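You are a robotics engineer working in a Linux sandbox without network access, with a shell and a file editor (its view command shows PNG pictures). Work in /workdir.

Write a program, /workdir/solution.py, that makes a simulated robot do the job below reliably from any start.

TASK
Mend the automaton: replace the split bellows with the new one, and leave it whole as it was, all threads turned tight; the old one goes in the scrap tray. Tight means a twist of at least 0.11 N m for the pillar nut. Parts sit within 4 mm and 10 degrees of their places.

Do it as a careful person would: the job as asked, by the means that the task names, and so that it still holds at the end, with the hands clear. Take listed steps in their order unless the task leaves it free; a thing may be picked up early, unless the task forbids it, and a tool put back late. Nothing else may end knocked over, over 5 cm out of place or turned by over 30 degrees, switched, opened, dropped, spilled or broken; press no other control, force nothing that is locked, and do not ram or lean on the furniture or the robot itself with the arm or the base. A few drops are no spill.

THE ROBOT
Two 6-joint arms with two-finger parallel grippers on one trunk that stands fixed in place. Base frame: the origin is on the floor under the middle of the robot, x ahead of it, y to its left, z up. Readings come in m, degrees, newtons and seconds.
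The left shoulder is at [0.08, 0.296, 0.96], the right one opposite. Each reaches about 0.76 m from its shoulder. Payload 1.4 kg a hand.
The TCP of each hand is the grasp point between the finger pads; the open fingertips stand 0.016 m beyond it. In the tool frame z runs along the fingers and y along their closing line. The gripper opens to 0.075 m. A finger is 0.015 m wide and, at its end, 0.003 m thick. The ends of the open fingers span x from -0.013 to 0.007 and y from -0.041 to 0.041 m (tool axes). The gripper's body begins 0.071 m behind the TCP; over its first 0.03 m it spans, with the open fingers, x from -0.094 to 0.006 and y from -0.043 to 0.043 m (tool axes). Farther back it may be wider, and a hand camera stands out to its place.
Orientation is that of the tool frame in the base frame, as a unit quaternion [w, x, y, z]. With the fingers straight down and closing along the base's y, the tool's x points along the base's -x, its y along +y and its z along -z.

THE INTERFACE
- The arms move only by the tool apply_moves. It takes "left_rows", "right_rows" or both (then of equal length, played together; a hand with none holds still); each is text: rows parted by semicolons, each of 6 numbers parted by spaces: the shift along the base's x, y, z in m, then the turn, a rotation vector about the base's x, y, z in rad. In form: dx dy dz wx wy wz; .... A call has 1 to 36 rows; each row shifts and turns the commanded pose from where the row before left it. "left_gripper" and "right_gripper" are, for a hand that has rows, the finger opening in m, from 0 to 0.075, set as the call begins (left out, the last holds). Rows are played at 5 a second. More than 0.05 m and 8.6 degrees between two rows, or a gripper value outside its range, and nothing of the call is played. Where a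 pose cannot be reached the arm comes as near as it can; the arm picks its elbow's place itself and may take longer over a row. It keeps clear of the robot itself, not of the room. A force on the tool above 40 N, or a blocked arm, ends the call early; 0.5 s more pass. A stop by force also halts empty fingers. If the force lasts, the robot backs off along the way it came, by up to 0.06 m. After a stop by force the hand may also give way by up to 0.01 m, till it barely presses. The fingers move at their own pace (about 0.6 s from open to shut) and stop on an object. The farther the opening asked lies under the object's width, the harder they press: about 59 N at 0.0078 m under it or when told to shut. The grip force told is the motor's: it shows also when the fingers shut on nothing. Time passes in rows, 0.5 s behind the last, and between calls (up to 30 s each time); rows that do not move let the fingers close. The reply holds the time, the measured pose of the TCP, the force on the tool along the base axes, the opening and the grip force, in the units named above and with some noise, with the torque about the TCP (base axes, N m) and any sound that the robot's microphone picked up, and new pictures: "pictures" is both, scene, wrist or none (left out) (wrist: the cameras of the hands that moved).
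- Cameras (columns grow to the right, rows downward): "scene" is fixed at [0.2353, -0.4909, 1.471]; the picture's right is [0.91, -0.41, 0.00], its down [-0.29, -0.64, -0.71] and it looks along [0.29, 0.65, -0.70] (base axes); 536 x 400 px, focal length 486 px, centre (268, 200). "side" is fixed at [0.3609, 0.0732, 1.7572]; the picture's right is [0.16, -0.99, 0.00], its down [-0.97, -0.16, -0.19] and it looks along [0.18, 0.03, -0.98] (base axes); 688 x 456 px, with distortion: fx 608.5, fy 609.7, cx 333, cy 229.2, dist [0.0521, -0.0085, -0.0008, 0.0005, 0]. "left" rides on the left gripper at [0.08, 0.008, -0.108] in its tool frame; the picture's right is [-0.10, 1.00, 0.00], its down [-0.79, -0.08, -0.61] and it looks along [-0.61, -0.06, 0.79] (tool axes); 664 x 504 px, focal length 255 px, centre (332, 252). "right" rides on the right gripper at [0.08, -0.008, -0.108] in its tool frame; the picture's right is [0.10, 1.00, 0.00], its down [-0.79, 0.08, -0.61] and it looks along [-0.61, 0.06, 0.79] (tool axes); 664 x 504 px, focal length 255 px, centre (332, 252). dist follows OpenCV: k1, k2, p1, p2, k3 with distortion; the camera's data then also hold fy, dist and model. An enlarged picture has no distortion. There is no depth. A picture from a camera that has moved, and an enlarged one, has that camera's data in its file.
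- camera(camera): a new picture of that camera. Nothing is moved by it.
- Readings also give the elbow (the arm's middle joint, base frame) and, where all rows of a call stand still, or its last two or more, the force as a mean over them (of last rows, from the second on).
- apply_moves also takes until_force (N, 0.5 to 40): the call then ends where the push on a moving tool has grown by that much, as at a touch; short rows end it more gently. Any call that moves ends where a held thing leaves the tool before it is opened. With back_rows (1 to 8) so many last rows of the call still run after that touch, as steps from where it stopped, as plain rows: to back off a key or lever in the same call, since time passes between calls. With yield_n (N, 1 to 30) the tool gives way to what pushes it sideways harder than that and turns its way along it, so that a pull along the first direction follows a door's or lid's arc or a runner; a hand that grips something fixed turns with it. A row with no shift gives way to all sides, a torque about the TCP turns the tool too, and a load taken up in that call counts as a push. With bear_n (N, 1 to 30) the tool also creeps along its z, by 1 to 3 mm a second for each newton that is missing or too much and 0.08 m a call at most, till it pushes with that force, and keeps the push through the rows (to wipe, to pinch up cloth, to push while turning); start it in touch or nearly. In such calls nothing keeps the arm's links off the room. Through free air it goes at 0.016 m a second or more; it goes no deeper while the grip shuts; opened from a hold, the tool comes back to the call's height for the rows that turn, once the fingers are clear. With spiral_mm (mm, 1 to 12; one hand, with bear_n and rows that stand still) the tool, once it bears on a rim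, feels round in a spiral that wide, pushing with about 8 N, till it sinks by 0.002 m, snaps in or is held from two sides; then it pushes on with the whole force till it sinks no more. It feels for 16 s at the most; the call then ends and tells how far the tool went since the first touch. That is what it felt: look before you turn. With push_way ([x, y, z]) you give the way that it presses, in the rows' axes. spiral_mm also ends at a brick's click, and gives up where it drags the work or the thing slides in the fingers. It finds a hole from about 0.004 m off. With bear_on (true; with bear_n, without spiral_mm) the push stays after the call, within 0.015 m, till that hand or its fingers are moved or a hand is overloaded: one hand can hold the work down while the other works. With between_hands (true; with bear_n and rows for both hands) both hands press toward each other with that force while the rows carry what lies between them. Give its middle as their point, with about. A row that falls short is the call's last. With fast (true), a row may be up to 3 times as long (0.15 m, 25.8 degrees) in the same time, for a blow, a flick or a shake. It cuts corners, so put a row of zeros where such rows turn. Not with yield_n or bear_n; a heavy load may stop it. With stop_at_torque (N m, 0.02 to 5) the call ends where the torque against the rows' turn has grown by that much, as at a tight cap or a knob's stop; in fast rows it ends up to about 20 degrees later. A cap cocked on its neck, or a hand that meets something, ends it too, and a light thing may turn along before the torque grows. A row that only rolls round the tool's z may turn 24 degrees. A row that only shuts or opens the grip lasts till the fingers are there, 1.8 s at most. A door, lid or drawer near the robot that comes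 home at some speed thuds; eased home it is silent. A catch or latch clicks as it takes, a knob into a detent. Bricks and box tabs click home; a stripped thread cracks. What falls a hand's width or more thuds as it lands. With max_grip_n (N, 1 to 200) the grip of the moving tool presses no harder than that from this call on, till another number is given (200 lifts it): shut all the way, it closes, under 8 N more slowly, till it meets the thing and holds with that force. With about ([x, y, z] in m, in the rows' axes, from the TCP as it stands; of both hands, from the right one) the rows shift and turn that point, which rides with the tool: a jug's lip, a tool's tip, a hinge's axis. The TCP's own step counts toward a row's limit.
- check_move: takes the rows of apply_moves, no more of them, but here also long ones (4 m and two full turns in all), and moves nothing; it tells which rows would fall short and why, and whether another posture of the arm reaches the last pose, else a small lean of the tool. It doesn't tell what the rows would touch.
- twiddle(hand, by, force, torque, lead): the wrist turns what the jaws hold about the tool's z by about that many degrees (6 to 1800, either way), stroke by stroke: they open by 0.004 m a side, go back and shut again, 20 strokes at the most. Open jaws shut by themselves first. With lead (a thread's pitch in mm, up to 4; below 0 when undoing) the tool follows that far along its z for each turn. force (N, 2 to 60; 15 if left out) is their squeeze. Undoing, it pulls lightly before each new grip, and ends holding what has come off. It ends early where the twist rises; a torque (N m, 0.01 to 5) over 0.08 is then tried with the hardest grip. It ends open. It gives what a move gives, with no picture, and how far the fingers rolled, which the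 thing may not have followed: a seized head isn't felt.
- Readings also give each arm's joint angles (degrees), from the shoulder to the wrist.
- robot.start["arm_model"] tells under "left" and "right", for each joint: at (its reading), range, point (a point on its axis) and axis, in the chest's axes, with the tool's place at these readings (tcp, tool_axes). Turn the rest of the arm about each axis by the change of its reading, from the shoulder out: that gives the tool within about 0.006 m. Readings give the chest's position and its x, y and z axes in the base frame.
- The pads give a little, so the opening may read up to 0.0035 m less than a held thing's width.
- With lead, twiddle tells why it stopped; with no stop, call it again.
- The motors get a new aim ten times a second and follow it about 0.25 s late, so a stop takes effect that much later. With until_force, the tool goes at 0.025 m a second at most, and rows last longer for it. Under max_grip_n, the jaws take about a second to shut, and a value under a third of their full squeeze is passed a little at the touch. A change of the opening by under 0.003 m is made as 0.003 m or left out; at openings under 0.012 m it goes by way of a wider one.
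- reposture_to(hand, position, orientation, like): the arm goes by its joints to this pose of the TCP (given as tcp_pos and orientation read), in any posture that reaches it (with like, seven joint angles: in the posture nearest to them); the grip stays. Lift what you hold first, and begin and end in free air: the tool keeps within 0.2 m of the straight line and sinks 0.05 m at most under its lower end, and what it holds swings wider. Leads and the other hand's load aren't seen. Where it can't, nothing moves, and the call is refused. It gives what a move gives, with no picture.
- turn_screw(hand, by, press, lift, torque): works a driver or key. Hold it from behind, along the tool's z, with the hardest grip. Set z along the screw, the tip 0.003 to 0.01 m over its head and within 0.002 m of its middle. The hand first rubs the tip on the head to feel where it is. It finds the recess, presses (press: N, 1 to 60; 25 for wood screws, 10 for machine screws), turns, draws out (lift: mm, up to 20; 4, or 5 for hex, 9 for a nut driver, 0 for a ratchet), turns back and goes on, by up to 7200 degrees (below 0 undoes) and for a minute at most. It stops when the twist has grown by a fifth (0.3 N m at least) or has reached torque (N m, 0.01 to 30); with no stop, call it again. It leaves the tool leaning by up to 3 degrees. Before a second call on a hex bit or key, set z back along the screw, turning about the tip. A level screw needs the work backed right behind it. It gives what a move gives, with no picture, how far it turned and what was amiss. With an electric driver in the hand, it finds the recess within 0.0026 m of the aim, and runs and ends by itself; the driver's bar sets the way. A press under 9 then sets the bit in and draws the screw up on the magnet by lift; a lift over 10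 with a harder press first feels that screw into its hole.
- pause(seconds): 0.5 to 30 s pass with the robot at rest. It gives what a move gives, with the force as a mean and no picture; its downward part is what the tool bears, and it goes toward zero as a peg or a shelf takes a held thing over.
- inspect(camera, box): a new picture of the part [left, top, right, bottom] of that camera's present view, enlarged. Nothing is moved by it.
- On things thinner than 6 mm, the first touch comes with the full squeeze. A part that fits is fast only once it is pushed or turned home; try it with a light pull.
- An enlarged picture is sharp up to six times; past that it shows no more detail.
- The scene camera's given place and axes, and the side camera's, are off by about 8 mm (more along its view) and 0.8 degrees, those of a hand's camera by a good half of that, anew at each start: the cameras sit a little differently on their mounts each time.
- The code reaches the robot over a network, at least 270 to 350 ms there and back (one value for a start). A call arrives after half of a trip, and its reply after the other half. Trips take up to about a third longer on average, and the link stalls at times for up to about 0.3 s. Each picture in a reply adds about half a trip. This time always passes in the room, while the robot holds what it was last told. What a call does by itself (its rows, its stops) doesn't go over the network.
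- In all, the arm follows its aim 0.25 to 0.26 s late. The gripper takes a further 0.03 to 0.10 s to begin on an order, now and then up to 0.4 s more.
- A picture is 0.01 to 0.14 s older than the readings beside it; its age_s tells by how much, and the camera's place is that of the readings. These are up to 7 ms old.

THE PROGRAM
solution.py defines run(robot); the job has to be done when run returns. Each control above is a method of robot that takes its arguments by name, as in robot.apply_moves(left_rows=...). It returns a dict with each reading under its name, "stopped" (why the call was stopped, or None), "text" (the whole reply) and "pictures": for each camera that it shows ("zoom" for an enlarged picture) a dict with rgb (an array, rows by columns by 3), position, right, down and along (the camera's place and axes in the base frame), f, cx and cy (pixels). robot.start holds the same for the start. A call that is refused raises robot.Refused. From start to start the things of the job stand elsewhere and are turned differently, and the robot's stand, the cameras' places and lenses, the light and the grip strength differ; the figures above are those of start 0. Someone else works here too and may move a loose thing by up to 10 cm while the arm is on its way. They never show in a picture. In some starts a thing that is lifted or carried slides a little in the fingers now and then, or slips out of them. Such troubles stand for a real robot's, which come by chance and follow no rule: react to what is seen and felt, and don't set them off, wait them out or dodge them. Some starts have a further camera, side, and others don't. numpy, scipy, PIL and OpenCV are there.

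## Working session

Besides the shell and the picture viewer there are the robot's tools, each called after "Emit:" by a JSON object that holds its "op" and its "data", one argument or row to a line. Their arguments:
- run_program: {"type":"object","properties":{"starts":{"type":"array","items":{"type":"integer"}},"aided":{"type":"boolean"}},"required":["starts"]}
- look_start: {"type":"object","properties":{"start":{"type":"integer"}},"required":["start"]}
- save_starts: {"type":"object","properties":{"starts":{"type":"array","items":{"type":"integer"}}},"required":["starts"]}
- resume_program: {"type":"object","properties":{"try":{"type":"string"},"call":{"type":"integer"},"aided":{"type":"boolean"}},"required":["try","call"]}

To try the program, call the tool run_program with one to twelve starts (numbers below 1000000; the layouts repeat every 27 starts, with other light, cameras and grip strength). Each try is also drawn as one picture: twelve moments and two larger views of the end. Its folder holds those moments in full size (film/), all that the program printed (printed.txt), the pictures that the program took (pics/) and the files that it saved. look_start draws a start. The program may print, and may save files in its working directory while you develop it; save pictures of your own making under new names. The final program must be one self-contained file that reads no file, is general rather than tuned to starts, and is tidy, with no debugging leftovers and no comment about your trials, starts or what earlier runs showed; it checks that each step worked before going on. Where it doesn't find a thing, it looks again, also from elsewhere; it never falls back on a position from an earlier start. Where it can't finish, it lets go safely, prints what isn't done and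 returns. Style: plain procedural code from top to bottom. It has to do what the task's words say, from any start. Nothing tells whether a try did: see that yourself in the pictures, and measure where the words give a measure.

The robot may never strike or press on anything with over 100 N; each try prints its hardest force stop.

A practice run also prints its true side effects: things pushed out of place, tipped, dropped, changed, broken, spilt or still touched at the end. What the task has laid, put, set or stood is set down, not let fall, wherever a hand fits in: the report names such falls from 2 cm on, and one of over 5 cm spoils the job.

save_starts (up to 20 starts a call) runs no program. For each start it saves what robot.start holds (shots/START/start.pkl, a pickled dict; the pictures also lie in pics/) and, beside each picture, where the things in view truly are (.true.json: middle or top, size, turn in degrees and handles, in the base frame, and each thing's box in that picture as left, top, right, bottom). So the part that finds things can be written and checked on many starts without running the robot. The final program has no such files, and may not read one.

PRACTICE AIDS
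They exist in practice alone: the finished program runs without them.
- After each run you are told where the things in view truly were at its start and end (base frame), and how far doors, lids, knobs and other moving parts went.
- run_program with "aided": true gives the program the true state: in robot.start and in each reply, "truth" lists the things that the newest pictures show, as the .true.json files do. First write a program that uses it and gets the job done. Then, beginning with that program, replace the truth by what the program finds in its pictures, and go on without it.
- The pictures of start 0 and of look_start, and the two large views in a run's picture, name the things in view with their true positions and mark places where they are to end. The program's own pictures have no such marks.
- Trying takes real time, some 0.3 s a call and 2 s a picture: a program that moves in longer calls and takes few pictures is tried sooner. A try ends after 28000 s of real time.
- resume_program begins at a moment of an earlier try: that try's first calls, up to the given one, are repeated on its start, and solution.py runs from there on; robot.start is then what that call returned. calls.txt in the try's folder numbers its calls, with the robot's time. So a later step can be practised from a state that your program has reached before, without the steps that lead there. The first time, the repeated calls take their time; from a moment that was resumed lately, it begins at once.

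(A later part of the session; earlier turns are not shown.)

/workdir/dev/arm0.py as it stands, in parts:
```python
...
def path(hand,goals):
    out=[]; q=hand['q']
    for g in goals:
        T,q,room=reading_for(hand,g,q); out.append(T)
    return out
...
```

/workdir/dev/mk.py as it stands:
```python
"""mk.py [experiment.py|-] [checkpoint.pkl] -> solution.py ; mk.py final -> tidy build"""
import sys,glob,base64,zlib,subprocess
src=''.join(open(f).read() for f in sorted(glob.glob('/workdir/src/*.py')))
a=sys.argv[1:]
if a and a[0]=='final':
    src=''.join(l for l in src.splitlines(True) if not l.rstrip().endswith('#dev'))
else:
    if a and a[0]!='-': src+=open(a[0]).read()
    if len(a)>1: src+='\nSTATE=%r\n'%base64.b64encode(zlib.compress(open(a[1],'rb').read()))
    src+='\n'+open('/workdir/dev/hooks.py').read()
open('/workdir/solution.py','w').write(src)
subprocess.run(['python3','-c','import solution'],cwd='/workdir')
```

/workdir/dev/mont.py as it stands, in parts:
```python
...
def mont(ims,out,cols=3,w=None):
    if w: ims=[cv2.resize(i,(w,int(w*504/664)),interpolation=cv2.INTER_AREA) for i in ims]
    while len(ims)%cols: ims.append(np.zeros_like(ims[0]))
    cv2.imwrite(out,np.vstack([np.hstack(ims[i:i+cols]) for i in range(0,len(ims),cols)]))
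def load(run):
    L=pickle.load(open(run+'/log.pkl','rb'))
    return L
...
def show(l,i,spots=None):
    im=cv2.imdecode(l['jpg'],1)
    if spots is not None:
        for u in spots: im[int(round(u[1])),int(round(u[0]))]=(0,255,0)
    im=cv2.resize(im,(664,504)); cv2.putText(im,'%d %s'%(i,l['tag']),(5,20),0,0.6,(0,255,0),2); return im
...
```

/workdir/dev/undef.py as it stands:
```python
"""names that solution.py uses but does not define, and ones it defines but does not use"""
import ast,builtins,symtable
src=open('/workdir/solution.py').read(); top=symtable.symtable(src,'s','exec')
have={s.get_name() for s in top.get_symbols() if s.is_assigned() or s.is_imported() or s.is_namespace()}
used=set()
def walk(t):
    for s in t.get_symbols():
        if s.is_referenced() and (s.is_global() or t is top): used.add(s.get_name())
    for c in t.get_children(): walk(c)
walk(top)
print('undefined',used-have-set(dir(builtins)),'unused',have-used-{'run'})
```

```bash
cd /workdir && cat src/a_geometry.py src/d_arm.py
```

```text
"""Mend the singing-bird automaton by changing its bellows.

The left hand unscrews the two pillar nuts and lays them and the top plate, with
the finch on it, on the table. The right hand puts the split bellows in the tray.
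The left hand then seats the new bellows and the plate and screws the nuts tight.

Poses are 4 x 4 matrices; lengths are in metres and angles, unless they are
rotation vectors, in degrees. Every thing is a set of convex solids whose edges
are fitted to the pictures of the hand cameras.
"""
from itertools import chain, combinations

import cv2
import numpy as np
from scipy.linalg import block_diag
from scipy.spatial import ConvexHull
from scipy.spatial.transform import Rotation


class Mishap(Exception):
    """A step did not go as it should."""


class Impasse(Exception):
    """A step has failed again and again."""


# ---------------------------------------------------------------- poses

def frame(position=(0, 0, 0), turn=(0, 0, 0)):
    pose = np.eye(4)
    pose[:3, :3] = Rotation.from_rotvec(turn).as_matrix()
    pose[:3, 3] = position
    return pose


def from_axes(position, axes):
    return frame(position, Rotation.from_matrix(np.transpose(axes)).as_rotvec())


def upright(position, yaw=0):
    return frame(position, (0, 0, np.radians(yaw)))


def inv(pose):
    return np.linalg.inv(pose)


def apply(pose, points):
    return np.asarray(points) @ pose[:3, :3].T + pose[:3, 3]


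def turn_of(pose):
    return Rotation.from_matrix(pose[:3, :3]).as_rotvec()


def yaw_of(pose):
    return np.degrees(np.arctan2(-pose[0, 1], pose[1, 1]))


def difference(start, end):
    """The shift and the turn, in base axes, that lead from one pose to another."""
    return np.r_[end[:3, 3] - start[:3, 3], turn_of(end @ inv(start))]


def changed(pose, change):
    result = frame(turn=change[3:]) @ pose
    result[:3, 3] = pose[:3, 3] + change[:3]
    return result


def between(start, end, share):
    """A pose on the way from one to another; the yaw never passes through the back."""
    first, last = [inv(upright(pose[:3, 3], yaw_of(pose))) @ pose for pose in (start, end)]
    place = (1 - share) * start[:3, 3] + share * end[:3, 3]
    yaw = (1 - share) * yaw_of(start) + share * yaw_of(end)
    return upright(place, yaw) @ changed(first, share * difference(first, last))


def raised(pose, height):
    return frame((0, 0, height)) @ pose


def levelled(pose, pivot):
    """A pose turned upright about a point."""
    return frame(pivot, np.cross(pose[:3, 2], (0, 0, 1))) @ frame(-pivot) @ pose


def norm(vectors):
    return np.linalg.norm(vectors, axis=-1)


PINCH = frame((0, 0, .010))


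def grasp(position, yaw, tilt):
    """The tool's pose that pinches at a place, with the fingers leaning out along `yaw`."""
    return upright(position, yaw) @ frame(turn=(0, np.radians(180 - tilt), 0)) @ inv(PINCH)


def swung(angle):
    """A turn about the line along which the fingers pinch, in the tool's frame."""
    return PINCH @ frame(turn=(0, np.radians(angle), 0)) @ inv(PINCH)


# ---------------------------------------------------------------- solids

def solid(points, colour):
    """A convex body. With no colour it only hides what lies behind it."""
    points = np.array(points, float)
    hull = ConvexHull(points)
    normals = hull.equations[:, :3]
    edges = np.array([(i, j, *np.delete(corners, k))
                      for i, corners in enumerate(hull.simplices)
                      for k, j in enumerate(hull.neighbors[i])
                      if j > i and normals[i] @ normals[j] < .9999])
    planes = np.unique(hull.equations.round(7), axis=0)
    top, side = colour or np.full((2, 3), np.nan)
    return dict(planes=planes, ends=points[edges[:, 2:]], normals=normals[edges[:, :2]],
                colours=np.where(planes[:, 2:3] > .7, top, side), colour=colour)


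def corners(half_x, half_y, heights, at=(0, 0)):
    return np.array([(at[0] + a * half_x, at[1] + b * half_y, z)
                     for a in (-1, 1) for b in (-1, 1) for z in heights])


def box(half_x, half_y, heights, colour, at=(0, 0)):
    return solid(corners(half_x, half_y, heights, at), colour)


def rod(radius, heights, colour, at=(0, 0)):
    return solid([(at[0] + radius * np.cos(a), at[1] + radius * np.sin(a), z)
                  for a in np.arange(32) * np.pi / 16 for z in heights], colour)


def rounded_sheet(half_x, half_y, heights, radius, colour):
    angles = np.radians([0, 30, 60, 90])
    return solid(np.vstack([corners(half_x - radius * (1 - np.cos(a)), half_y - radius * (1 - np.sin(a)), heights)
                            for a in angles]), colour)


def rounded_box(half_x, half_y, height, radius, colour):
    angles = np.radians([0, 30, 60, 90])
    ways = np.array([(np.cos(a) * np.cos(b), np.sin(a) * np.cos(b), np.sin(b))
                     for a in angles for b in angles])
    octant = np.array([half_x, half_y, height / 2]) - radius + radius * ways
    signs = corners(1, 1, (-1, 1))
    return solid(np.vstack([octant * sign for sign in signs]) + (0, 0, height / 2), colour)


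def placed(solids, pose):
    result = []
    for body in solids:
        normals = body['planes'][:, :3] @ pose[:3, :3].T
        planes = np.c_[normals, body['planes'][:, 3] - normals @ pose[:3, 3]]
        result.append(dict(body, planes=planes, ends=apply(pose, body['ends']),
                           normals=body['normals'] @ pose[:3, :3].T))
    return result


def points_of(solids):
    return np.vstack([body['ends'].reshape(-1, 3) for body in solids])


def grounded(solids, pose):
    """A pose shifted so that the solids rest on the ground, over the origin."""
    points = apply(pose, points_of(solids))
    return frame(-(points.min(0) + points.max(0) * (1, 1, 0)) / (2, 2, 1)) @ pose


def edge_points(solids, grid):
    ends = np.vstack([body['ends'] for body in solids])
    shares = np.linspace(0, 1, 25)[:, None, None]
    points = (ends[:, 0] + shares * (ends[:, 1] - ends[:, 0])).reshape(-1, 3)
    return points[np.unique(np.round(points / grid) @ (1, 1e4, 1e8), return_index=True)[1]]


def distance_to(solids, points):
    """Roughly how far each point lies outside the nearest of the solids."""
    return np.min([(points @ body['planes'][:, :3].T + body['planes'][:, 3]).max(1)
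                   for body in solids], axis=0)


# ---------------------------------------------------------------- the arms

JOINTS = [0, 1, 3, 4, 5, 6]
WIDE_OPEN = .075
FULL_GRIP = 200
MARKS_KEPT = 60
LEAST_ELBOW = 24  # at this reading the arm is some millimetres short of its full length


def new_hand(job, side):
    start = job['robot'].start
    picture = start['pictures'][side]
    hand = dict(name=side, parent=None, arm=start['arm_model'][side], chest=start['chest position'],
                lens={key: picture[key] for key in ('f', 'cx', 'cy')}, marks=[])
    take_reply(hand, start)
    hand.update(command=hand['reading'], mount=inv(camera_pose(picture)) @ hand['reading'])
    return hand


def take_reply(hand, reply):
    side = hand['name']
    w, x, y, z = reply[side + '_orientation']
    hand.update(reading=frame(reply[side + '_tcp_pos'], Rotation.from_quat([x, y, z, w]).as_rotvec()),
                joints=np.array(reply[side + '_joint angles'])[JOINTS],
                gap=reply[side + '_finger_gap'], force=np.array(reply[side + '_force']),
                torque=np.array(reply[side + '_torque']))
    hand['pose'] = changed(hand['reading'], error_at(hand, hand['joints']))
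    hand['reply'] = {k: v for k, v in reply.items() if k not in ('pictures', 'truth', 'arm_model')}  #dev


def forward(hand, joints):
    """The tool's pose at these joint angles, and its Jacobian."""
    arm, pose = hand['arm'], frame(hand['chest'])
    axes, pivots = [], []
    for i, angle in zip(JOINTS, joints):
        axis, pivot = np.array(arm['axis'][i]) / norm(arm['axis'][i]), np.array(arm['point'][i])
        axes.append(pose[:3, :3] @ axis)
        pivots.append(apply(pose, pivot))
        pose = pose @ frame(pivot, axis * np.radians(angle - arm['at'][i])) @ frame(-pivot)
    pose = pose @ from_axes(arm['tcp'], arm['tool_axes'])
    return pose, np.c_[np.cross(axes, pose[:3, 3] - np.array(pivots)), axes].T


def meets_trunk(pose):
    """Whether the gripper's body or its camera comes too near the trunk or the stand under it."""
    x, _, z = apply(pose, np.vstack([corners(.006, .043, (-.1, -.07)), (.083, 0, -.114)])).T
    return (x < np.where(z < .885, .195, .15)).any()


def inverse(hand, goal, joints):
    """Joint angles for a pose and how far they stay from their limits (below 0: out of reach)."""
    low, high = np.array(hand['arm']['range'])[JOINTS].T
    low[2] = LEAST_ELBOW
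    for _ in range(30):
        pose, jacobian = forward(hand, joints)
        miss = difference(pose, goal)
        if np.abs(miss).max() < 2e-4:
            return joints, -1 if meets_trunk(goal) else np.minimum(joints - low, high - joints).min()
        step = np.degrees(np.linalg.solve(jacobian.T @ jacobian + 1e-5 * np.eye(6), jacobian.T @ miss))
        joints = np.clip(joints + step * min(1, 20 / np.abs(step).max()), low, high)
    return joints, -1


def swing_effects(lever, shift, turn):
    """How a shift and a turn at one end of a lever show at its other end."""
    one = np.eye(3)
    return np.block([[one * shift, np.cross(one, lever).T * turn], [one * 0, one * turn]])


def posture(hand, joints):
    """How offsets of the joints, the shoulder and the tool would show at these joint angles."""
    pose, jacobian = forward(hand, joints)
    lever = pose[:3, 3] - np.add(hand['chest'], hand['arm']['point'][0])
    effects = np.c_[jacobian * .05, swing_effects(lever, .015, .025),
                    block_diag(pose[:3, :3] * .005, pose[:3, :3] * .01)]
    return dict(joints=joints, effects=effects, count=len(hand['marks']))


def covariance(a, b):
    alike = np.exp(-.5 * np.sum(((a['joints'] - b['joints']) / (25, 25, 25, 25, 25, 50)) ** 2))
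    lately = np.exp(-abs(a['count'] - b['count']) / 3)
    return a['effects'] @ b['effects'].T + np.diag(
        np.repeat([.003, .004], 3) ** 2 * alike + np.repeat([.0008, .002], 3) ** 2 * lately)


def add_mark(hand, true_pose, lever):
    """Learn how far the readings are off from one more sighting of the hand's true pose.

    `lever` leads to the hand from what it has seen: the longer, the less sure the sighting.
    """
    blur = swing_effects(lever, .0002, .002 + .04 * norm(lever))
    hand['marks'].append(dict(posture(hand, hand['joints']), noise=blur @ blur.T,
                              error=difference(hand['reading'], true_pose)))
    marks = hand['marks'][-MARKS_KEPT:]
    table = np.block([[covariance(a, b) for b in marks] for a in marks])
    hand['shares'] = np.linalg.solve(table + block_diag(*[mark['noise'] for mark in marks]),
                                     np.concatenate([mark['error'] for mark in marks]))
    hand['pose'] = changed(hand['reading'], error_at(hand, hand['joints']))


def error_at(hand, joints):
    if not hand['marks']:
        return np.zeros(6)
    here = dict(posture(hand, joints), count=len(hand['marks']) - 1)
    return np.hstack([covariance(here, mark) for mark in hand['marks'][-MARKS_KEPT:]]) @ hand['shares']


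def readings_for(hand, goals):
    """What the arm has to read at each of these true poses, and the least room at its joints."""
    joints, readings, least = hand['joints'] * (1, 1, 1, 1, 1, 0), [], np.inf
    for goal in goals:
        for _ in range(2):
            joints, room = inverse(hand, changed(goal, -error_at(hand, joints)), joints)
        readings.append(changed(goal, -error_at(hand, joints)))
        least = min(least, room)
    return readings, least


def lead_of(hand):
    """How far the command is ahead of the soft arm."""
    return difference(hand['reading'], hand['command'])


def load_of(job, hand):
    return next((thing for thing in job['things'].values() if thing['parent'] is hand), None)


def load_lead(job, hand):
    """The lead that the command has to keep on the arm for the weight in the hand."""
    thing = load_of(job, hand)
    return lead_of(hand) if thing and thing['weight'] else np.zeros(6)


def play(job, hand, commands, gap=None, wait=0, rest=0, stride=.03, turn=7.5, **options):
    """Lead the commanded pose through these poses; True if nothing stopped the arm."""
    rows, last, lead = [np.zeros(6)] * wait, hand['command'], load_lead(job, hand)
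    for command in commands:
        change = difference(last, command)
        count = int(np.ceil(max(norm(change[:3]) / stride, np.degrees(norm(change[3:])) / turn, .1)))
        for left in range(count, 0, -1):
            rows.append(np.round(difference(last, command) / left, 4))
            last = changed(last, rows[-1])
    rows += [np.zeros(6)] * rest
    if gap is not None:
        options[hand['name'] + '_gripper'] = float(gap)
    for first in range(0, len(rows), 36):
        options[hand['name'] + '_rows'] = ';'.join(
            ' '.join('%.4f' % value for value in row) for row in rows[first:first + 36])
        reply = job['robot'].apply_moves(**options)
        take_reply(hand, reply)
        if reply['stopped'] or 'short by' in reply['text']:
            say('STOP', reply['stopped'], [l for l in reply['text'].split('\n') if 'short by' in l])  #dev
            hand['command'] = hand['reading'] if reply['stopped'] else changed(hand['reading'], lead)
            return False
    hand['command'] = last
    return True


def travel(job, hand, *goals, **options):
    return play(job, hand, readings_for(hand, goals)[0], **options)


def nudge(job, hand, goal, share=1., **options):
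    """Move the command by what the hand still lacks, which keeps up its lead on the soft arm."""
    lack = difference(hand['reading'], readings_for(hand, [goal])[0][0])
    return play(job, hand, [changed(hand['command'], share * lack)], **options)


def settle(job, hand, goal, within=.0006):
    """Bring the empty hand to a pose by small corrections, without forcing it."""
    for _ in range(6):
        lack = difference(hand['pose'], goal)
        blocked = hand['force'][2] > 7 or norm(lead_of(hand)[:3]) > .018
        if blocked or (norm(lack[:2]) < within and abs(lack[2]) < 2 * within):
            break
        nudge(job, hand, goal, .6)
    if norm(difference(hand['pose'], goal)[:3]) > .005:
        raise Mishap(f"something is in the way of the {hand['name']} fingers")


def set_fingers(job, hand, gap, force=30):
    return play(job, hand, [], gap=gap, rest=1, max_grip_n=force)
```

```bash
cd /workdir && python3 dev/mk.py final && python3 dev/undef.py; awk 'length>120' solution.py | head; wc -l solution.py; cp solution.py dev/final_candidate.py; python3 dev/mk.py - && python3 dev/undef.py; nproc; free -g; df -h /workdir | tail -1
```

```text
undefined set() unused set()
1851 solution.py
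undefined {'T0', 'STATE', 'on_restore'} unused {'true_thing'}
2
               total        used        free      shared  buff/cache   available
Mem:               3           0           2           0           1           3
Swap:              0           0           0
/dev/vda        252G  4.0G   78G   5% /
```

```bash
cd /workdir && tail -5 solution.py | cut -c1-150
```

```text
    global T0; T0 = time.time()
    try: _run(Counter(robot))
    except Exception:
        import traceback; say(traceback.format_exc()); raise
    finally: pickle.dump(LOG, open('log.pkl', 'wb')); say('END wall', round(time.time() - T0))
```

Emit:
{"op": "run_program", "data": {
  "starts": [142,149,163,164,165,167,170,173,176,177,178,179],
  "aided": false
}}

```text
start 142: the program ran to its end; ended at 2019 s after 1114 calls; force stops 0; side effects: none; picture: runs/041_start142/film.png
truly, at the start (base frame, m): great wheel middle [0.538, 0.12, 0.772], turned -90.0 degrees; song pinion middle [0.519, 0.089, 0.774], turned -90.0 degrees; new bellows middle [0.592, 0.312, 0.765], turned -82.0 degrees; top plate middle [0.53, 0.09, 0.809], turned -90.0 degrees; pillar nut middle [0.53, 0.152, 0.811], turned -90.0 degrees; pillar nut middle [0.53, 0.028, 0.811], turned -90.0 degrees; clockwork finch middle [0.531, 0.102, 0.837], turned -90.0 degrees; split bellows middle [0.53, 0.054, 0.789], turned -90.0 degrees; scrap top [0.44, -0.134, 0.744], turned -112.0 degrees; scrap tray middle [0.44, -0.134, 0.751], turned -112.0 degrees; finch rest middle [0.511, 0.306, 0.749], turned -105.0 degrees; movement bed middle [0.53, 0.09, 0.779], turned -90.0 degrees
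truly, at the end (base frame, m): great wheel middle [0.538, 0.119, 0.772], turned -90.0 degrees; song pinion middle [0.52, 0.088, 0.774], turned -90.0 degrees; new bellows middle [0.531, 0.053, 0.789], turned -90.0 degrees; top plate middle [0.531, 0.089, 0.809], turned -89.0 degrees; pillar nut middle [0.53, 0.151, 0.811], turned 147.0 degrees; pillar nut middle [0.531, 0.027, 0.811], turned 54.0 degrees; clockwork finch middle [0.532, 0.101, 0.837], turned -93.0 degrees; split bellows middle [0.444, -0.132, 0.769], turned -97.0 degrees; scrap top [0.44, -0.134, 0.744], turned -112.0 degrees; finch rest middle [0.511, 0.306, 0.749], turned -105.0 degrees; scrap tray middle [0.44, -0.134, 0.751], turned -112.0 degrees; movement bed middle [0.531, 0.089, 0.779], turned -90.0 degrees
The bellows is changed and both nuts are tight.

start 149: the program ran to its end; ended at 2124 s after 1145 calls; force stops 0; side effects: none; picture: runs/041_start149/film.png
truly, at the start (base frame, m): great wheel middle [0.538, 0.12, 0.772], turned -90.0 degrees; song pinion middle [0.519, 0.088, 0.774], turned -90.0 degrees; new bellows middle [0.425, 0.155, 0.765], turned -8.0 degrees; top plate middle [0.53, 0.09, 0.809], turned -90.0 degrees; pillar nut middle [0.53, 0.152, 0.811], turned -90.0 degrees; pillar nut middle [0.53, 0.028, 0.811], turned -90.0 degrees; clockwork finch middle [0.531, 0.102, 0.837], turned -90.0 degrees; split bellows middle [0.53, 0.054, 0.789], turned -90.0 degrees; scrap top [0.537, -0.128, 0.744], turned -88.0 degrees; scrap tray middle [0.537, -0.128, 0.751], turned -88.0 degrees; finch rest middle [0.502, 0.367, 0.749], turned -72.0 degrees; movement bed middle [0.53, 0.09, 0.779], turned -90.0 degrees
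truly, at the end (base frame, m): great wheel middle [0.537, 0.119, 0.772], turned -90.0 degrees; song pinion middle [0.518, 0.088, 0.774], turned -90.0 degrees; new bellows middle [0.53, 0.053, 0.789], turned -90.0 degrees; top plate middle [0.529, 0.089, 0.809], turned -90.0 degrees; pillar nut middle [0.529, 0.151, 0.811], turned 104.0 degrees; pillar nut middle [0.529, 0.027, 0.811], turned 65.0 degrees; clockwork finch middle [0.53, 0.101, 0.837], turned -91.0 degrees; split bellows middle [0.541, -0.127, 0.769], turned -104.0 degrees; scrap top [0.537, -0.128, 0.744], turned -88.0 degrees; finch rest middle [0.502, 0.367, 0.749], turned -72.0 degrees; scrap tray middle [0.537, -0.128, 0.751], turned -88.0 degrees; movement bed middle [0.529, 0.089, 0.779], turned -90.0 degrees
Trying again: the plate has slipped out of the fingers.
Trying again: the left nut is not where it was.
The bellows is changed and both nuts are tight.

start 163: the program ran to its end; ended at 1714 s after 879 calls; force stops 0; side effects: none; picture: runs/041_start163/film.png
truly, at the start (base frame, m): great wheel middle [0.438, 0.07, 0.772], turned -90.0 degrees; song pinion middle [0.419, 0.039, 0.774], turned -90.0 degrees; new bellows middle [0.566, -0.008, 0.765], turned 123.0 degrees; top plate middle [0.43, 0.04, 0.809], turned -90.0 degrees; pillar nut middle [0.43, 0.102, 0.811], turned -90.0 degrees; pillar nut middle [0.43, -0.022, 0.811], turned -90.0 degrees; clockwork finch middle [0.431, 0.052, 0.837], turned -90.0 degrees; split bellows middle [0.43, 0.004, 0.789], turned -90.0 degrees; scrap top [0.48, -0.212, 0.744], turned -68.0 degrees; movement bed middle [0.43, 0.04, 0.779], turned -90.0 degrees; finch rest middle [0.399, 0.261, 0.749], turned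 -116.0 degrees; scrap tray middle [0.48, -0.212, 0.751], turned -68.0 degrees
truly, at the end (base frame, m): great wheel middle [0.438, 0.07, 0.772], turned -90.0 degrees; song pinion middle [0.419, 0.039, 0.774], turned -90.0 degrees; new bellows middle [0.429, 0.005, 0.789], turned 90.0 degrees; top plate middle [0.429, 0.04, 0.809], turned -90.0 degrees; pillar nut middle [0.43, 0.102, 0.811], turned 94.0 degrees; pillar nut middle [0.429, -0.022, 0.811], turned 41.0 degrees; clockwork finch middle [0.431, 0.052, 0.837], turned -91.0 degrees; split bellows middle [0.484, -0.211, 0.769], turned -128.0 degrees; scrap top [0.48, -0.212, 0.744], turned -68.0 degrees; finch rest middle [0.399, 0.261, 0.749], turned -116.0 degrees; scrap tray middle [0.48, -0.212, 0.751], turned -68.0 degrees; movement bed middle [0.43, 0.04, 0.779], turned -90.0 degrees
The bellows is changed and both nuts are tight.

start 164: the program ran to its end; ended at 1696 s after 889 calls; force stops 0; side effects: none; picture: runs/041_start164/film.png
truly, at the start (base frame, m): great wheel middle [0.438, 0.07, 0.772], turned -90.0 degrees; song pinion middle [0.419, 0.038, 0.774], turned -90.0 degrees; new bellows middle [0.495, 0.216, 0.765], turned 3.0 degrees; top plate middle [0.43, 0.04, 0.809], turned -90.0 degrees; pillar nut middle [0.43, 0.102, 0.811], turned -90.0 degrees; pillar nut middle [0.43, -0.022, 0.811], turned -90.0 degrees; clockwork finch middle [0.431, 0.052, 0.837], turned -90.0 degrees; split bellows middle [0.43, 0.004, 0.789], turned -90.0 degrees; scrap top [0.422, -0.25, 0.744], turned -75.0 degrees; movement bed middle [0.43, 0.04, 0.779], turned -90.0 degrees; finch rest middle [0.412, 0.282, 0.749], turned -106.0 degrees; scrap tray middle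 [0.422, -0.25, 0.751], turned -75.0 degrees; automaton leaflet middle [0.663, -0.004, 0.873], turned -95.0 degrees
truly, at the end (base frame, m): great wheel middle [0.438, 0.07, 0.772], turned -90.0 degrees; song pinion middle [0.419, 0.038, 0.774], turned -90.0 degrees; new bellows middle [0.43, 0.004, 0.789], turned -89.0 degrees; top plate middle [0.43, 0.04, 0.809], turned -90.0 degrees; pillar nut middle [0.429, 0.102, 0.811], turned 123.0 degrees; pillar nut middle [0.43, -0.022, 0.811], turned 47.0 degrees; clockwork finch middle [0.431, 0.052, 0.837], turned -90.0 degrees; split bellows middle [0.425, -0.247, 0.769], turned -120.0 degrees; scrap top [0.422, -0.25, 0.744], turned -75.0 degrees; scrap tray middle [0.422, -0.25, 0.751], turned -75.0 degrees; finch rest middle [0.412, 0.282, 0.749], turned -106.0 degrees; movement bed middle [0.43, 0.04, 0.779], turned -90.0 degrees
The bellows is changed and both nuts are tight.

start 165: the program ran to its end; ended at 1823 s after 867 calls; force stops 0; side effects: none; picture: runs/041_start165/film.png
truly, at the start (base frame, m): great wheel middle [0.438, 0.17, 0.772], turned -90.0 degrees; song pinion middle [0.419, 0.138, 0.774], turned -90.0 degrees; new bellows middle [0.567, 0.299, 0.765], turned 65.0 degrees; top plate middle [0.43, 0.14, 0.809], turned -90.0 degrees; pillar nut middle [0.43, 0.202, 0.811], turned -90.0 degrees; pillar nut middle [0.43, 0.078, 0.811], turned -90.0 degrees; clockwork finch middle [0.431, 0.152, 0.837], turned -90.0 degrees; split bellows middle [0.43, 0.104, 0.789], turned -90.0 degrees; scrap top [0.355, -0.166, 0.744], turned -65.0 degrees; finch rest middle [0.329, 0.31, 0.749], turned -92.0 degrees; scrap tray middle [0.355, -0.166, 0.751],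 turned -65.0 degrees; movement bed middle [0.43, 0.14, 0.779], turned -90.0 degrees
truly, at the end (base frame, m): great wheel middle [0.438, 0.17, 0.772], turned -90.0 degrees; song pinion middle [0.419, 0.139, 0.774], turned -90.0 degrees; new bellows middle [0.43, 0.105, 0.789], turned 90.0 degrees; top plate middle [0.43, 0.14, 0.809], turned -90.0 degrees; pillar nut middle [0.43, 0.202, 0.811], turned 101.0 degrees; pillar nut middle [0.43, 0.078, 0.811], turned 89.0 degrees; clockwork finch middle [0.431, 0.153, 0.837], turned -91.0 degrees; split bellows middle [0.359, -0.165, 0.769], turned -110.0 degrees; scrap top [0.355, -0.166, 0.744], turned -65.0 degrees; finch rest middle [0.329, 0.31, 0.749], turned -92.0 degrees; scrap tray middle [0.355, -0.166, 0.751], turned -65.0 degrees; movement bed middle [0.43, 0.14, 0.779], turned -90.0 degrees
Trying again: the plate has slipped out of the fingers.
Trying again: the left nut is not where it was.
The bellows is changed and both nuts are tight.

start 167: the program ran to its end; ended at 1804 s after 925 calls; force stops 0; side effects: none; picture: runs/041_start167/film.png
truly, at the start (base frame, m): great wheel middle [0.488, 0.12, 0.772], turned -90.0 degrees; song pinion middle [0.469, 0.089, 0.774], turned -90.0 degrees; new bellows middle [0.361, 0.256, 0.765], turned 106.0 degrees; top plate middle [0.48, 0.09, 0.809], turned -90.0 degrees; pillar nut middle [0.48, 0.152, 0.811], turned -90.0 degrees; pillar nut middle [0.48, 0.028, 0.811], turned -90.0 degrees; clockwork finch middle [0.481, 0.102, 0.837], turned -90.0 degrees; split bellows middle [0.48, 0.054, 0.789], turned -90.0 degrees; scrap top [0.492, -0.16, 0.744], turned -101.0 degrees; finch rest middle [0.504, 0.279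, 0.749], turned -125.0 degrees; scrap tray middle [0.492, -0.16, 0.751], turned -101.0 degrees; movement bed middle [0.48, 0.09, 0.779], turned -90.0 degrees
truly, at the end (base frame, m): great wheel middle [0.486, 0.119, 0.772], turned -90.0 degrees; song pinion middle [0.467, 0.088, 0.774], turned -90.0 degrees; new bellows middle [0.478, 0.053, 0.789], turned 90.0 degrees; top plate middle [0.478, 0.088, 0.809], turned -90.0 degrees; pillar nut middle [0.478, 0.151, 0.811], turned 158.0 degrees; pillar nut middle [0.478, 0.027, 0.811], turned 80.0 degrees; clockwork finch middle [0.479, 0.101, 0.837], turned -91.0 degrees; split bellows middle [0.496, -0.159, 0.769], turned -115.0 degrees; scrap top [0.492, -0.16, 0.744], turned -101.0 degrees; finch rest middle [0.504, 0.279, 0.749], turned -125.0 degrees; scrap tray middle [0.492, -0.16, 0.751], turned -101.0 degrees; movement bed middle [0.478, 0.089, 0.779], turned -90.0 degrees
The bellows is changed and both nuts are tight.

start 170: the program ran to its end; ended at 1679 s after 841 calls; force stops 0; side effects: none; picture: runs/041_start170/film.png
truly, at the start (base frame, m): great wheel middle [0.438, 0.12, 0.772], turned -90.0 degrees; song pinion middle [0.419, 0.088, 0.774], turned -90.0 degrees; new bellows middle [0.504, 0.235, 0.765], turned 10.0 degrees; top plate middle [0.43, 0.09, 0.809], turned -90.0 degrees; pillar nut middle [0.43, 0.152, 0.811], turned -90.0 degrees; pillar nut middle [0.43, 0.028, 0.811], turned -90.0 degrees; clockwork finch middle [0.431, 0.102, 0.837], turned -90.0 degrees; split bellows middle [0.43, 0.054, 0.789], turned -90.0 degrees; scrap top [0.521, -0.211, 0.744], turned -66.0 degrees; finch rest middle [0.381, 0.249, 0.749], turned -121.0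 degrees; movement bed middle [0.43, 0.09, 0.779], turned -90.0 degrees; scrap tray middle [0.521, -0.211, 0.751], turned -66.0 degrees; automaton leaflet middle [0.756, 0.154, 0.873], turned -90.0 degrees
truly, at the end (base frame, m): great wheel middle [0.438, 0.12, 0.772], turned -90.0 degrees; song pinion middle [0.419, 0.088, 0.774], turned -90.0 degrees; new bellows middle [0.43, 0.054, 0.789], turned -90.0 degrees; top plate middle [0.43, 0.089, 0.809], turned -90.0 degrees; pillar nut middle [0.43, 0.152, 0.811], turned 153.0 degrees; pillar nut middle [0.43, 0.028, 0.811], turned 84.0 degrees; clockwork finch middle [0.431, 0.101, 0.837], turned -90.0 degrees; split bellows middle [0.525, -0.216, 0.769], turned -126.0 degrees; scrap top [0.521, -0.211, 0.744], turned -66.0 degrees; finch rest middle [0.381, 0.249, 0.749], turned -121.0 degrees; scrap tray middle [0.521, -0.211, 0.751], turned -66.0 degrees; movement bed middle [0.43, 0.09, 0.779], turned -90.0 degrees
The bellows is changed and both nuts are tight.

start 173: the program ran to its end; ended at 1991 s after 1069 calls; force stops 0; side effects: none; picture: runs/041_start173/film.png
truly, at the start (base frame, m): great wheel middle [0.538, 0.12, 0.772], turned -90.0 degrees; song pinion middle [0.519, 0.088, 0.774], turned -90.0 degrees; new bellows middle [0.554, 0.278, 0.765], turned -132.0 degrees; top plate middle [0.53, 0.09, 0.809], turned -90.0 degrees; pillar nut middle [0.53, 0.152, 0.811], turned -90.0 degrees; pillar nut middle [0.53, 0.028, 0.811], turned -90.0 degrees; clockwork finch middle [0.531, 0.102, 0.837], turned -90.0 degrees; split bellows middle [0.53, 0.054, 0.789], turned -90.0 degrees; scrap top [0.461, -0.136, 0.744], turned -103.0 degrees; finch rest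 middle [0.368, 0.216, 0.749], turned -94.0 degrees; scrap tray middle [0.461, -0.136, 0.751], turned -103.0 degrees; movement bed middle [0.53, 0.09, 0.779], turned -90.0 degrees
truly, at the end (base frame, m): great wheel middle [0.537, 0.119, 0.772], turned -91.0 degrees; song pinion middle [0.518, 0.088, 0.774], turned -91.0 degrees; new bellows middle [0.529, 0.053, 0.789], turned -91.0 degrees; top plate middle [0.529, 0.089, 0.809], turned -91.0 degrees; pillar nut middle [0.529, 0.151, 0.811], turned 114.0 degrees; pillar nut middle [0.528, 0.027, 0.811], turned 55.0 degrees; clockwork finch middle [0.53, 0.101, 0.837], turned -91.0 degrees; split bellows middle [0.466, -0.135, 0.769], turned -103.0 degrees; scrap top [0.461, -0.136, 0.744], turned -103.0 degrees; finch rest middle [0.368, 0.216, 0.749], turned -94.0 degrees; scrap tray middle [0.461, -0.136, 0.751], turned -103.0 degrees; movement bed middle [0.528, 0.089, 0.779], turned -91.0 degrees
The bellows is changed and both nuts are tight.

start 176: the program ran to its end; ended at 2135 s after 1113 calls; force stops 0; side effects: none; picture: runs/041_start176/film.png
truly, at the start (base frame, m): great wheel middle [0.538, 0.12, 0.772], turned -90.0 degrees; song pinion middle [0.519, 0.089, 0.774], turned -90.0 degrees; new bellows middle [0.424, 0.155, 0.765], turned -8.0 degrees; top plate middle [0.53, 0.09, 0.809], turned -90.0 degrees; pillar nut middle [0.53, 0.152, 0.811], turned -90.0 degrees; pillar nut middle [0.53, 0.028, 0.811], turned -90.0 degrees; clockwork finch middle [0.531, 0.102, 0.837], turned -90.0 degrees; split bellows middle [0.53, 0.054, 0.789], turned -90.0 degrees; scrap top [0.537, -0.128, 0.744], turned -88.0 degrees; movement bed middle [0.53, 0.09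, 0.779], turned -90.0 degrees; scrap tray middle [0.537, -0.128, 0.751], turned -88.0 degrees; finch rest middle [0.502, 0.367, 0.749], turned -72.0 degrees
truly, at the end (base frame, m): great wheel middle [0.538, 0.12, 0.772], turned -90.0 degrees; song pinion middle [0.519, 0.088, 0.774], turned -90.0 degrees; new bellows middle [0.53, 0.053, 0.789], turned -90.0 degrees; top plate middle [0.531, 0.089, 0.809], turned -90.0 degrees; pillar nut middle [0.53, 0.152, 0.811], turned 75.0 degrees; pillar nut middle [0.53, 0.028, 0.811], turned -85.0 degrees; clockwork finch middle [0.532, 0.101, 0.837], turned -89.0 degrees; split bellows middle [0.543, -0.127, 0.769], turned -102.0 degrees; scrap top [0.537, -0.128, 0.744], turned -88.0 degrees; finch rest middle [0.502, 0.367, 0.749], turned -72.0 degrees; scrap tray middle [0.537, -0.128, 0.751], turned -88.0 degrees; movement bed middle [0.53, 0.09, 0.779], turned -90.0 degrees
The bellows is changed and both nuts are tight.

start 177: the program ran to its end; ended at 1732 s after 851 calls; force stops 0; side effects: none; picture: runs/041_start177/film.png
truly, at the start (base frame, m): great wheel middle [0.438, 0.07, 0.772], turned -90.0 degrees; song pinion middle [0.419, 0.038, 0.774], turned -90.0 degrees; new bellows middle [0.489, 0.236, 0.765], turned 23.0 degrees; top plate middle [0.43, 0.04, 0.809], turned -90.0 degrees; pillar nut middle [0.43, 0.102, 0.811], turned -90.0 degrees; pillar nut middle [0.43, -0.022, 0.811], turned -90.0 degrees; clockwork finch middle [0.431, 0.052, 0.837], turned -90.0 degrees; split bellows middle [0.43, 0.004, 0.789], turned -90.0 degrees; scrap top [0.416, -0.211, 0.744], turned -57.0 degrees; finch rest middle [0.333, 0.2, 0.749], turned -73.0 degrees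; scrap tray middle [0.416, -0.211, 0.751], turned -57.0 degrees; movement bed middle [0.43, 0.04, 0.779], turned -90.0 degrees
truly, at the end (base frame, m): great wheel middle [0.437, 0.07, 0.772], turned -90.0 degrees; song pinion middle [0.418, 0.039, 0.774], turned -90.0 degrees; new bellows middle [0.429, 0.004, 0.789], turned -90.0 degrees; top plate middle [0.43, 0.041, 0.809], turned -90.0 degrees; pillar nut middle [0.429, 0.102, 0.811], turned 105.0 degrees; pillar nut middle [0.429, -0.022, 0.811], turned 41.0 degrees; clockwork finch middle [0.431, 0.053, 0.837], turned -88.0 degrees; split bellows middle [0.419, -0.211, 0.769], turned -117.0 degrees; scrap top [0.416, -0.211, 0.744], turned -57.0 degrees; finch rest middle [0.333, 0.2, 0.749], turned -73.0 degrees; scrap tray middle [0.416, -0.211, 0.751], turned -57.0 degrees; movement bed middle [0.429, 0.04, 0.779], turned -90.0 degrees
Trying again: the plate has slipped out of the fingers.
The bellows is changed and both nuts are tight.

start 178: the program ran to its end; ended at 1943 s after 986 calls; force stops 0; side effects: none; picture: runs/041_start178/film.png
truly, at the start (base frame, m): great wheel middle [0.488, 0.07, 0.772], turned -90.0 degrees; song pinion middle [0.469, 0.038, 0.774], turned -90.0 degrees; new bellows middle [0.554, 0.184, 0.765], turned 12.0 degrees; top plate middle [0.48, 0.04, 0.809], turned -90.0 degrees; pillar nut middle [0.48, 0.102, 0.811], turned -90.0 degrees; pillar nut middle [0.48, -0.022, 0.811], turned -90.0 degrees; clockwork finch middle [0.481, 0.052, 0.837], turned -90.0 degrees; split bellows middle [0.48, 0.004, 0.789], turned -90.0 degrees; scrap top [0.374, -0.266, 0.744], turned -129.0 degrees; scrap tray middle [0.374, -0.266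, 0.751], turned -129.0 degrees; movement bed middle [0.48, 0.04, 0.779], turned -90.0 degrees; finch rest middle [0.472, 0.285, 0.749], turned -117.0 degrees
truly, at the end (base frame, m): great wheel middle [0.488, 0.069, 0.772], turned -90.0 degrees; song pinion middle [0.469, 0.038, 0.774], turned -90.0 degrees; new bellows middle [0.48, 0.003, 0.789], turned 90.0 degrees; top plate middle [0.481, 0.039, 0.809], turned -90.0 degrees; pillar nut middle [0.48, 0.101, 0.811], turned 94.0 degrees; pillar nut middle [0.48, -0.023, 0.811], turned 67.0 degrees; clockwork finch middle [0.482, 0.051, 0.837], turned -93.0 degrees; split bellows middle [0.377, -0.267, 0.769], turned -114.0 degrees; scrap top [0.374, -0.266, 0.744], turned -129.0 degrees; scrap tray middle [0.374, -0.266, 0.751], turned -129.0 degrees; finch rest middle [0.472, 0.285, 0.749], turned -117.0 degrees; movement bed middle [0.48, 0.039, 0.779], turned -90.0 degrees
Trying again: the new bellows is not where it was.
The bellows is changed and both nuts are tight.

start 179: the program ran to its end; ended at 1755 s after 927 calls; force stops 0; side effects: none; picture: runs/041_start179/film.png
truly, at the start (base frame, m): great wheel middle [0.488, 0.12, 0.772], turned -90.0 degrees; song pinion middle [0.469, 0.089, 0.774], turned -90.0 degrees; new bellows middle [0.619, 0.119, 0.765], turned -32.0 degrees; top plate middle [0.48, 0.09, 0.809], turned -90.0 degrees; pillar nut middle [0.48, 0.152, 0.811], turned -90.0 degrees; pillar nut middle [0.48, 0.028, 0.811], turned -90.0 degrees; clockwork finch middle [0.481, 0.102, 0.837], turned -90.0 degrees; split bellows middle [0.48, 0.054, 0.789], turned -90.0 degrees; scrap top [0.542, -0.224, 0.744], turned -114.0 degrees; finch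 rest middle [0.514, 0.298, 0.749], turned -121.0 degrees; movement bed middle [0.48, 0.09, 0.779], turned -90.0 degrees; scrap tray middle [0.542, -0.224, 0.751], turned -114.0 degrees
truly, at the end (base frame, m): great wheel middle [0.487, 0.12, 0.772], turned -90.0 degrees; song pinion middle [0.468, 0.088, 0.774], turned -90.0 degrees; new bellows middle [0.48, 0.053, 0.789], turned -91.0 degrees; top plate middle [0.479, 0.089, 0.809], turned -90.0 degrees; pillar nut middle [0.48, 0.152, 0.811], turned 128.0 degrees; pillar nut middle [0.479, 0.028, 0.811], turned 70.0 degrees; clockwork finch middle [0.481, 0.101, 0.837], turned -90.0 degrees; split bellows middle [0.545, -0.224, 0.769], turned -129.0 degrees; scrap top [0.542, -0.224, 0.744], turned -114.0 degrees; finch rest middle [0.514, 0.298, 0.749], turned -121.0 degrees; scrap tray middle [0.542, -0.224, 0.751], turned -114.0 degrees; movement bed middle [0.479, 0.09, 0.779], turned -90.0 degrees
Trying again: the new bellows is not where it was.
The bellows is changed and both nuts are tight.
```

```bash
cd /workdir; sed -n 1,177p src/b_models.py | grep -n -i -A14 "def bellows_kind\|def bellows_solids"; cat dev/mont.py; grep -n "new bellows" runs/041_start163/log.txt | cut -c1-160 | head -30
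```

```text
64:def bellows_solids(folds):
65-    return [box(.022, .017, (0, .0045), PINE), box(.0215, .0165, (.0045, .027), folds),
66-            box(.022, .017, (.027, .034), PINE), rod(.0032, (.034, .051), PIPE)]
67-
68-
69-def tray_solids():
70-    return [rounded_sheet(.066, .051, (.0205, .0215), .01, RIM),
71-            rounded_sheet(.0636, .0486, (.021, .0216), .0076, TIN),
72-            box(.06, .045, (0, .0205), (TABLE, TABLE))]
73-
74-
75-def hand_solids(gap):
76-    """The two fingers, the gripper's body and the camera, in the tool's frame."""
77-    sections = [(.0165, -.007, .0033), (-.002, -.026, .007), (-.08, -.105, .029)]
78-    fingers = [solid([(x, side * (gap / 2 + y), z) for z, back, thickness in sections[k:k + 2]
--
134:def bellows_kind(folds):
135-    stances = [standing(bellows_solids(folds), range(0, 180, 15), round_holds((0, 0, .0435), range(20, 46, 5)))]
136-    stances += [lying(bellows_solids(folds), 90, roll, (0, 0, .047), .022) for roll in (0, 90)]
137-    return dict(stances=stances, width=.0064, opening=.022, weight=0, entry=.007, proud=0, yaws=(0, 180))
138-
139-
140-def add_thing(job, name, pose, parent, stances, **traits):
141-    """A thing rides on its parent, another thing or a hand; with none it is on the table."""
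142-    job['things'][name] = dict(stances[0], name=name, pose=pose, parent=parent, stances=stances, tried=[], **traits)
143-    return job['things'][name]
144-
145-
146-def stands(thing):
147-    return thing['axis'][2] == 1
148-
"""mont.py RUN "[idx]" cols width [overlay 0/1]"""
import pickle,sys,numpy as np,cv2
def mont(ims,out,cols=3,w=None):
    if w: ims=[cv2.resize(i,(w,int(w*504/664)),interpolation=cv2.INTER_AREA) for i in ims]
    while len(ims)%cols: ims.append(np.zeros_like(ims[0]))
    cv2.imwrite(out,np.vstack([np.hstack(ims[i:i+cols]) for i in range(0,len(ims),cols)]))
def load(run):
    L=pickle.load(open(run+'/log.pkl','rb'))
    return L
def pic(l): return dict(l['pic'],rgb=cv2.imdecode(l['jpg'],1)[:,:,::-1])
def show(l,i,spots=None):
    im=cv2.imdecode(l['jpg'],1)
    if spots is not None:
        for u in spots: im[int(round(u[1])),int(round(u[0]))]=(0,255,0)
    im=cv2.resize(im,(664,504)); cv2.putText(im,'%d %s'%(i,l['tag']),(5,20),0,0.6,(0,255,0),2); return im
if __name__=='__main__':
    L=load(sys.argv[1]); a=sys.argv
    ims=[show(L[i],i,L[i].get('spots') if len(a)<6 or a[5]=='1' else None) for i in eval(a[2])]
    mont(ims,'/workdir/dev/out.png',int(a[3]) if len(a)>3 else 3,int(a[4]) if len(a)>4 else None)
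30:  #24 look l new bellows q 0.98 reach 0.015 [ 2.  -0.9 -1.7 -0.4 -0.9  0.1]
32:  #25 look l new bellows q 0.28 reach 0.015 [ 0.6 -0.1 -0.5 -0.2 -0.9 -0.9]
34:  #26 look l new bellows q 0.49 reach 0.015 [ 3.2 -1.  -2.3 -0.3 -0.6  0.1]
35:FOUND new bellows [563.21 -20.87 734.14  -0.    -0.    30.1 ] [0. 0. 1.]
209:===== put_in new bellows 775.4
211:HOLD new bellows yaw -15 tilt 30 ease 1
212:HOLD new bellows yaw -15 tilt 30 ease 1
215:  #86 look l new bellows q 1.00 reach 0.012 [ 2.5  0.   6.6 -0.3 -0.8 -0.3]
216:  #87 look l new bellows q 0.99 reach 0.005 [ 2.7 -0.3  0.7 -0.4 -1.2  0.2]
217:  #88 look l new bellows q 0.97 reach 0.005 [ 2.1  0.3 -1.  -0.6 -1.1  0.2]
224:  #89 look l new bellows q 0.91 reach 0.002 [ 1.8 -0.8  0.2 -0.8 -1.1 -0.3]
227:  #91 look l new bellows q 0.97 reach 0.002 [-1.2  1.2  0.8  0.3  0.6 -0.1]
229:  #93 look l new bellows q 0.97 reach 0.002 [-0.  0.  0. -0.  0. -0.]
242:SEATED new bellows tries 0
245:  #96 look l new bellows q 0.96 reach 0.005 [ 0.6 -0.8 -0.3 -0.5 -0.5  0. ]
```

View /workdir/runs/041_start165/film.png

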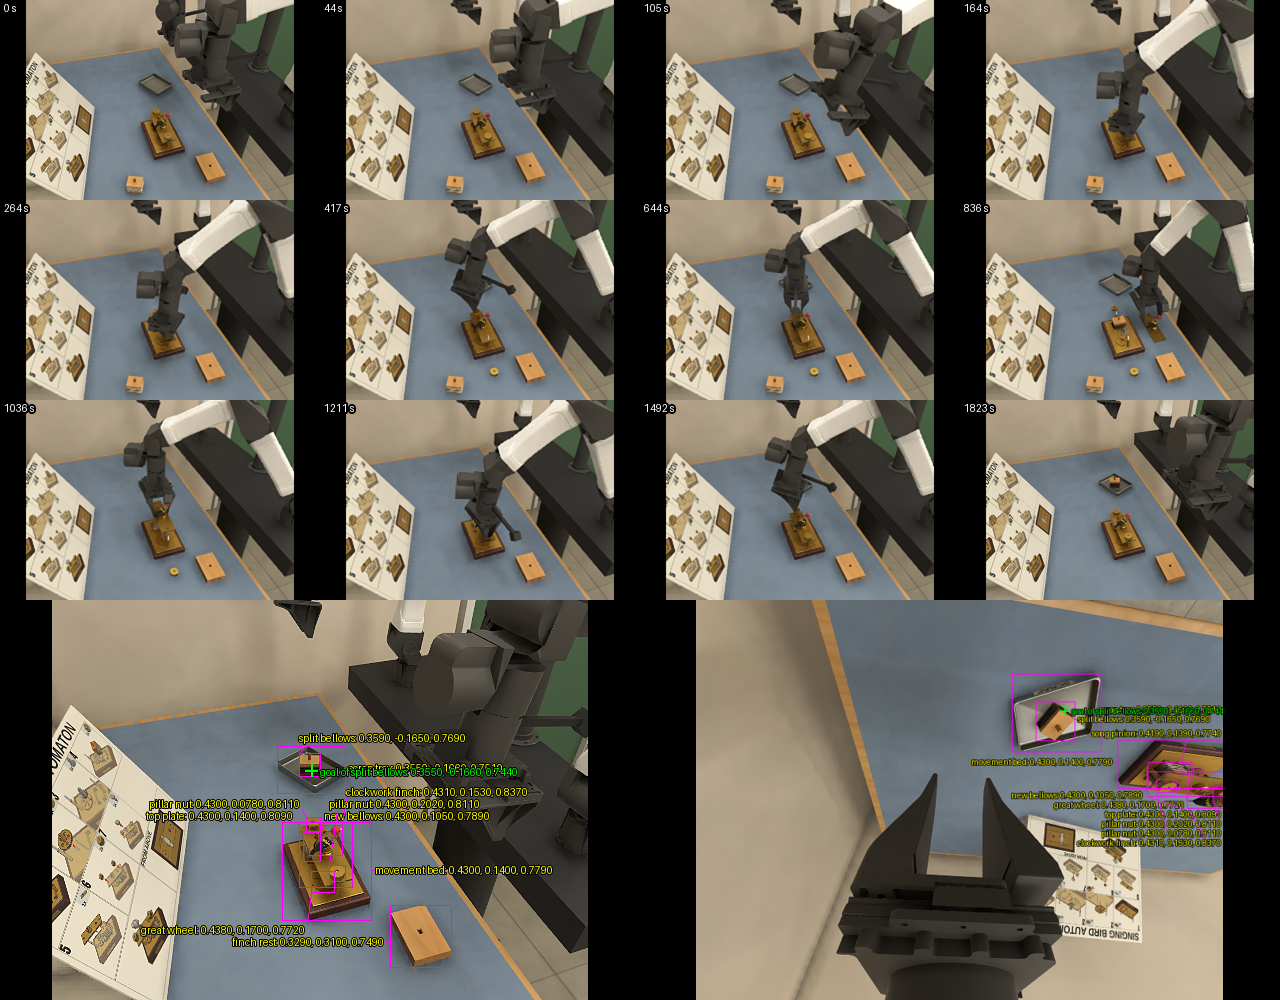

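```bash
cd /workdir && cat > dev/t_sym.py <<'E'
import sys,re,cv2,numpy as np
sys.path.insert(0,'dev')
from mont import *
ims=[]
for s,yaw in ((142,-82),(163,123),(167,106),(173,-132),(165,65),(179,-32)):
    run=f'runs/041_start{s}'; L=load(run)
    t=open(run+'/log.txt').read().split('===== put_in new bellows')[-1]
    idx=[int(i) for i in re.findall(r'#(\d+) look l new bellows',t)]
    for i in (idx[-8],idx[-7]):
        im=show(L[i],i); cv2.putText(im,f'{s} yaw {yaw}',(5,50),0,.8,(0,255,255),2); ims.append(im)
mont(ims,'dev/out.png',4,440)
E
python3 dev/t_sym.py; cat shots/0/pics/*right*.true.json 2>/dev/null | head -c 2500; ls shots/0 shots/0/pics
```

```text
{"time_s": 0.0, "things": [{"name": "great wheel", "centre": [0.538, 0.17, 0.772], "size": [0.048, 0.048, 0.016], "yaw": -90.0, "tilt": 0, "foot_top_z": [0.764, 0.78]}, {"name": "song pinion", "centre": [0.519, 0.138, 0.774], "size": [0.023, 0.023, 0.02], "yaw": -90.0, "tilt": 0, "foot_top_z": [0.764, 0.784]}, {"name": "new bellows", "centre": [0.635, 0.173, 0.765], "size": [0.034, 0.044, 0.051], "yaw": 129.0, "tilt": 0, "foot_top_z": [0.74, 0.791], "box": [393, 324, 404, 345]}, {"name": "top plate", "centre": [0.53, 0.14, 0.809], "size": [0.145, 0.046, 0.018], "yaw": -90.0, "tilt": 0, "foot_top_z": [0.8, 0.818], "box": [367, 302, 404, 325]}, {"name": "pillar nut", "centre": [0.53, 0.202, 0.811], "size": [0.025, 0.025, 0.015], "yaw": -90.0, "tilt": 0, "foot_top_z": [0.804, 0.819]}, {"name": "pillar nut", "centre": [0.53, 0.078, 0.811], "size": [0.025, 0.025, 0.015], "yaw": -90.0, "tilt": 0, "foot_top_z": [0.804, 0.819], "box": [369, 311, 385, 325]}, {"name": "clockwork finch", "centre": [0.531, 0.152, 0.837], "size": [0.022, 0.054, 0.061], "yaw": -90.0, "tilt": 0, "foot_top_z": [0.806, 0.867]}, {"name": "split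 bellows", "centre": [0.53, 0.104, 0.789], "size": [0.034, 0.044, 0.051], "yaw": -90.0, "tilt": 0, "foot_top_z": [0.764, 0.815], "box": [377, 289, 403, 321]}, {"name": "scrap", "top": [0.476, -0.131, 0.744], "size": [0.124, 0.094], "yaw": -54.0}, {"name": "scrap tray", "centre": [0.476, -0.131, 0.751], "size": [0.13, 0.1, 0.022], "yaw": -54.0, "tilt": 0, "foot_top_z": [0.74, 0.762], "box": [209, 215, 307, 280]}, {"name": "movement bed", "centre": [0.53, 0.14, 0.779], "size": [0.17, 0.11, 0.078], "yaw": -90.0, "tilt": 0, "foot_top_z": [0.74, 0.818], "box": [355, 265, 461, 321]}, {"name": "finch rest", "centre": [0.554, 0.423, 0.749], "size": [0.09, 0.06, 0.018], "yaw": -87.0, "tilt": 0, "foot_top_z": [0.74, 0.758], "box": [504, 303, 568, 332]}]}shots/0:
pics
start.pkl

shots/0/pics:
000_left.json
000_left.png
000_left.true.json
000_right.json
000_right.png
000_right.true.json
000_scene.json
000_scene.png
000_scene.true.json
000_side.json
000_side.png
000_side.true.jsonTraceback (most recent call last):
  File "/workdir/dev/t_sym.py", line 9, in <module>
    for i in (idx[-8],idx[-7]):
              ~~~^^^^
IndexError: list index out of range
```

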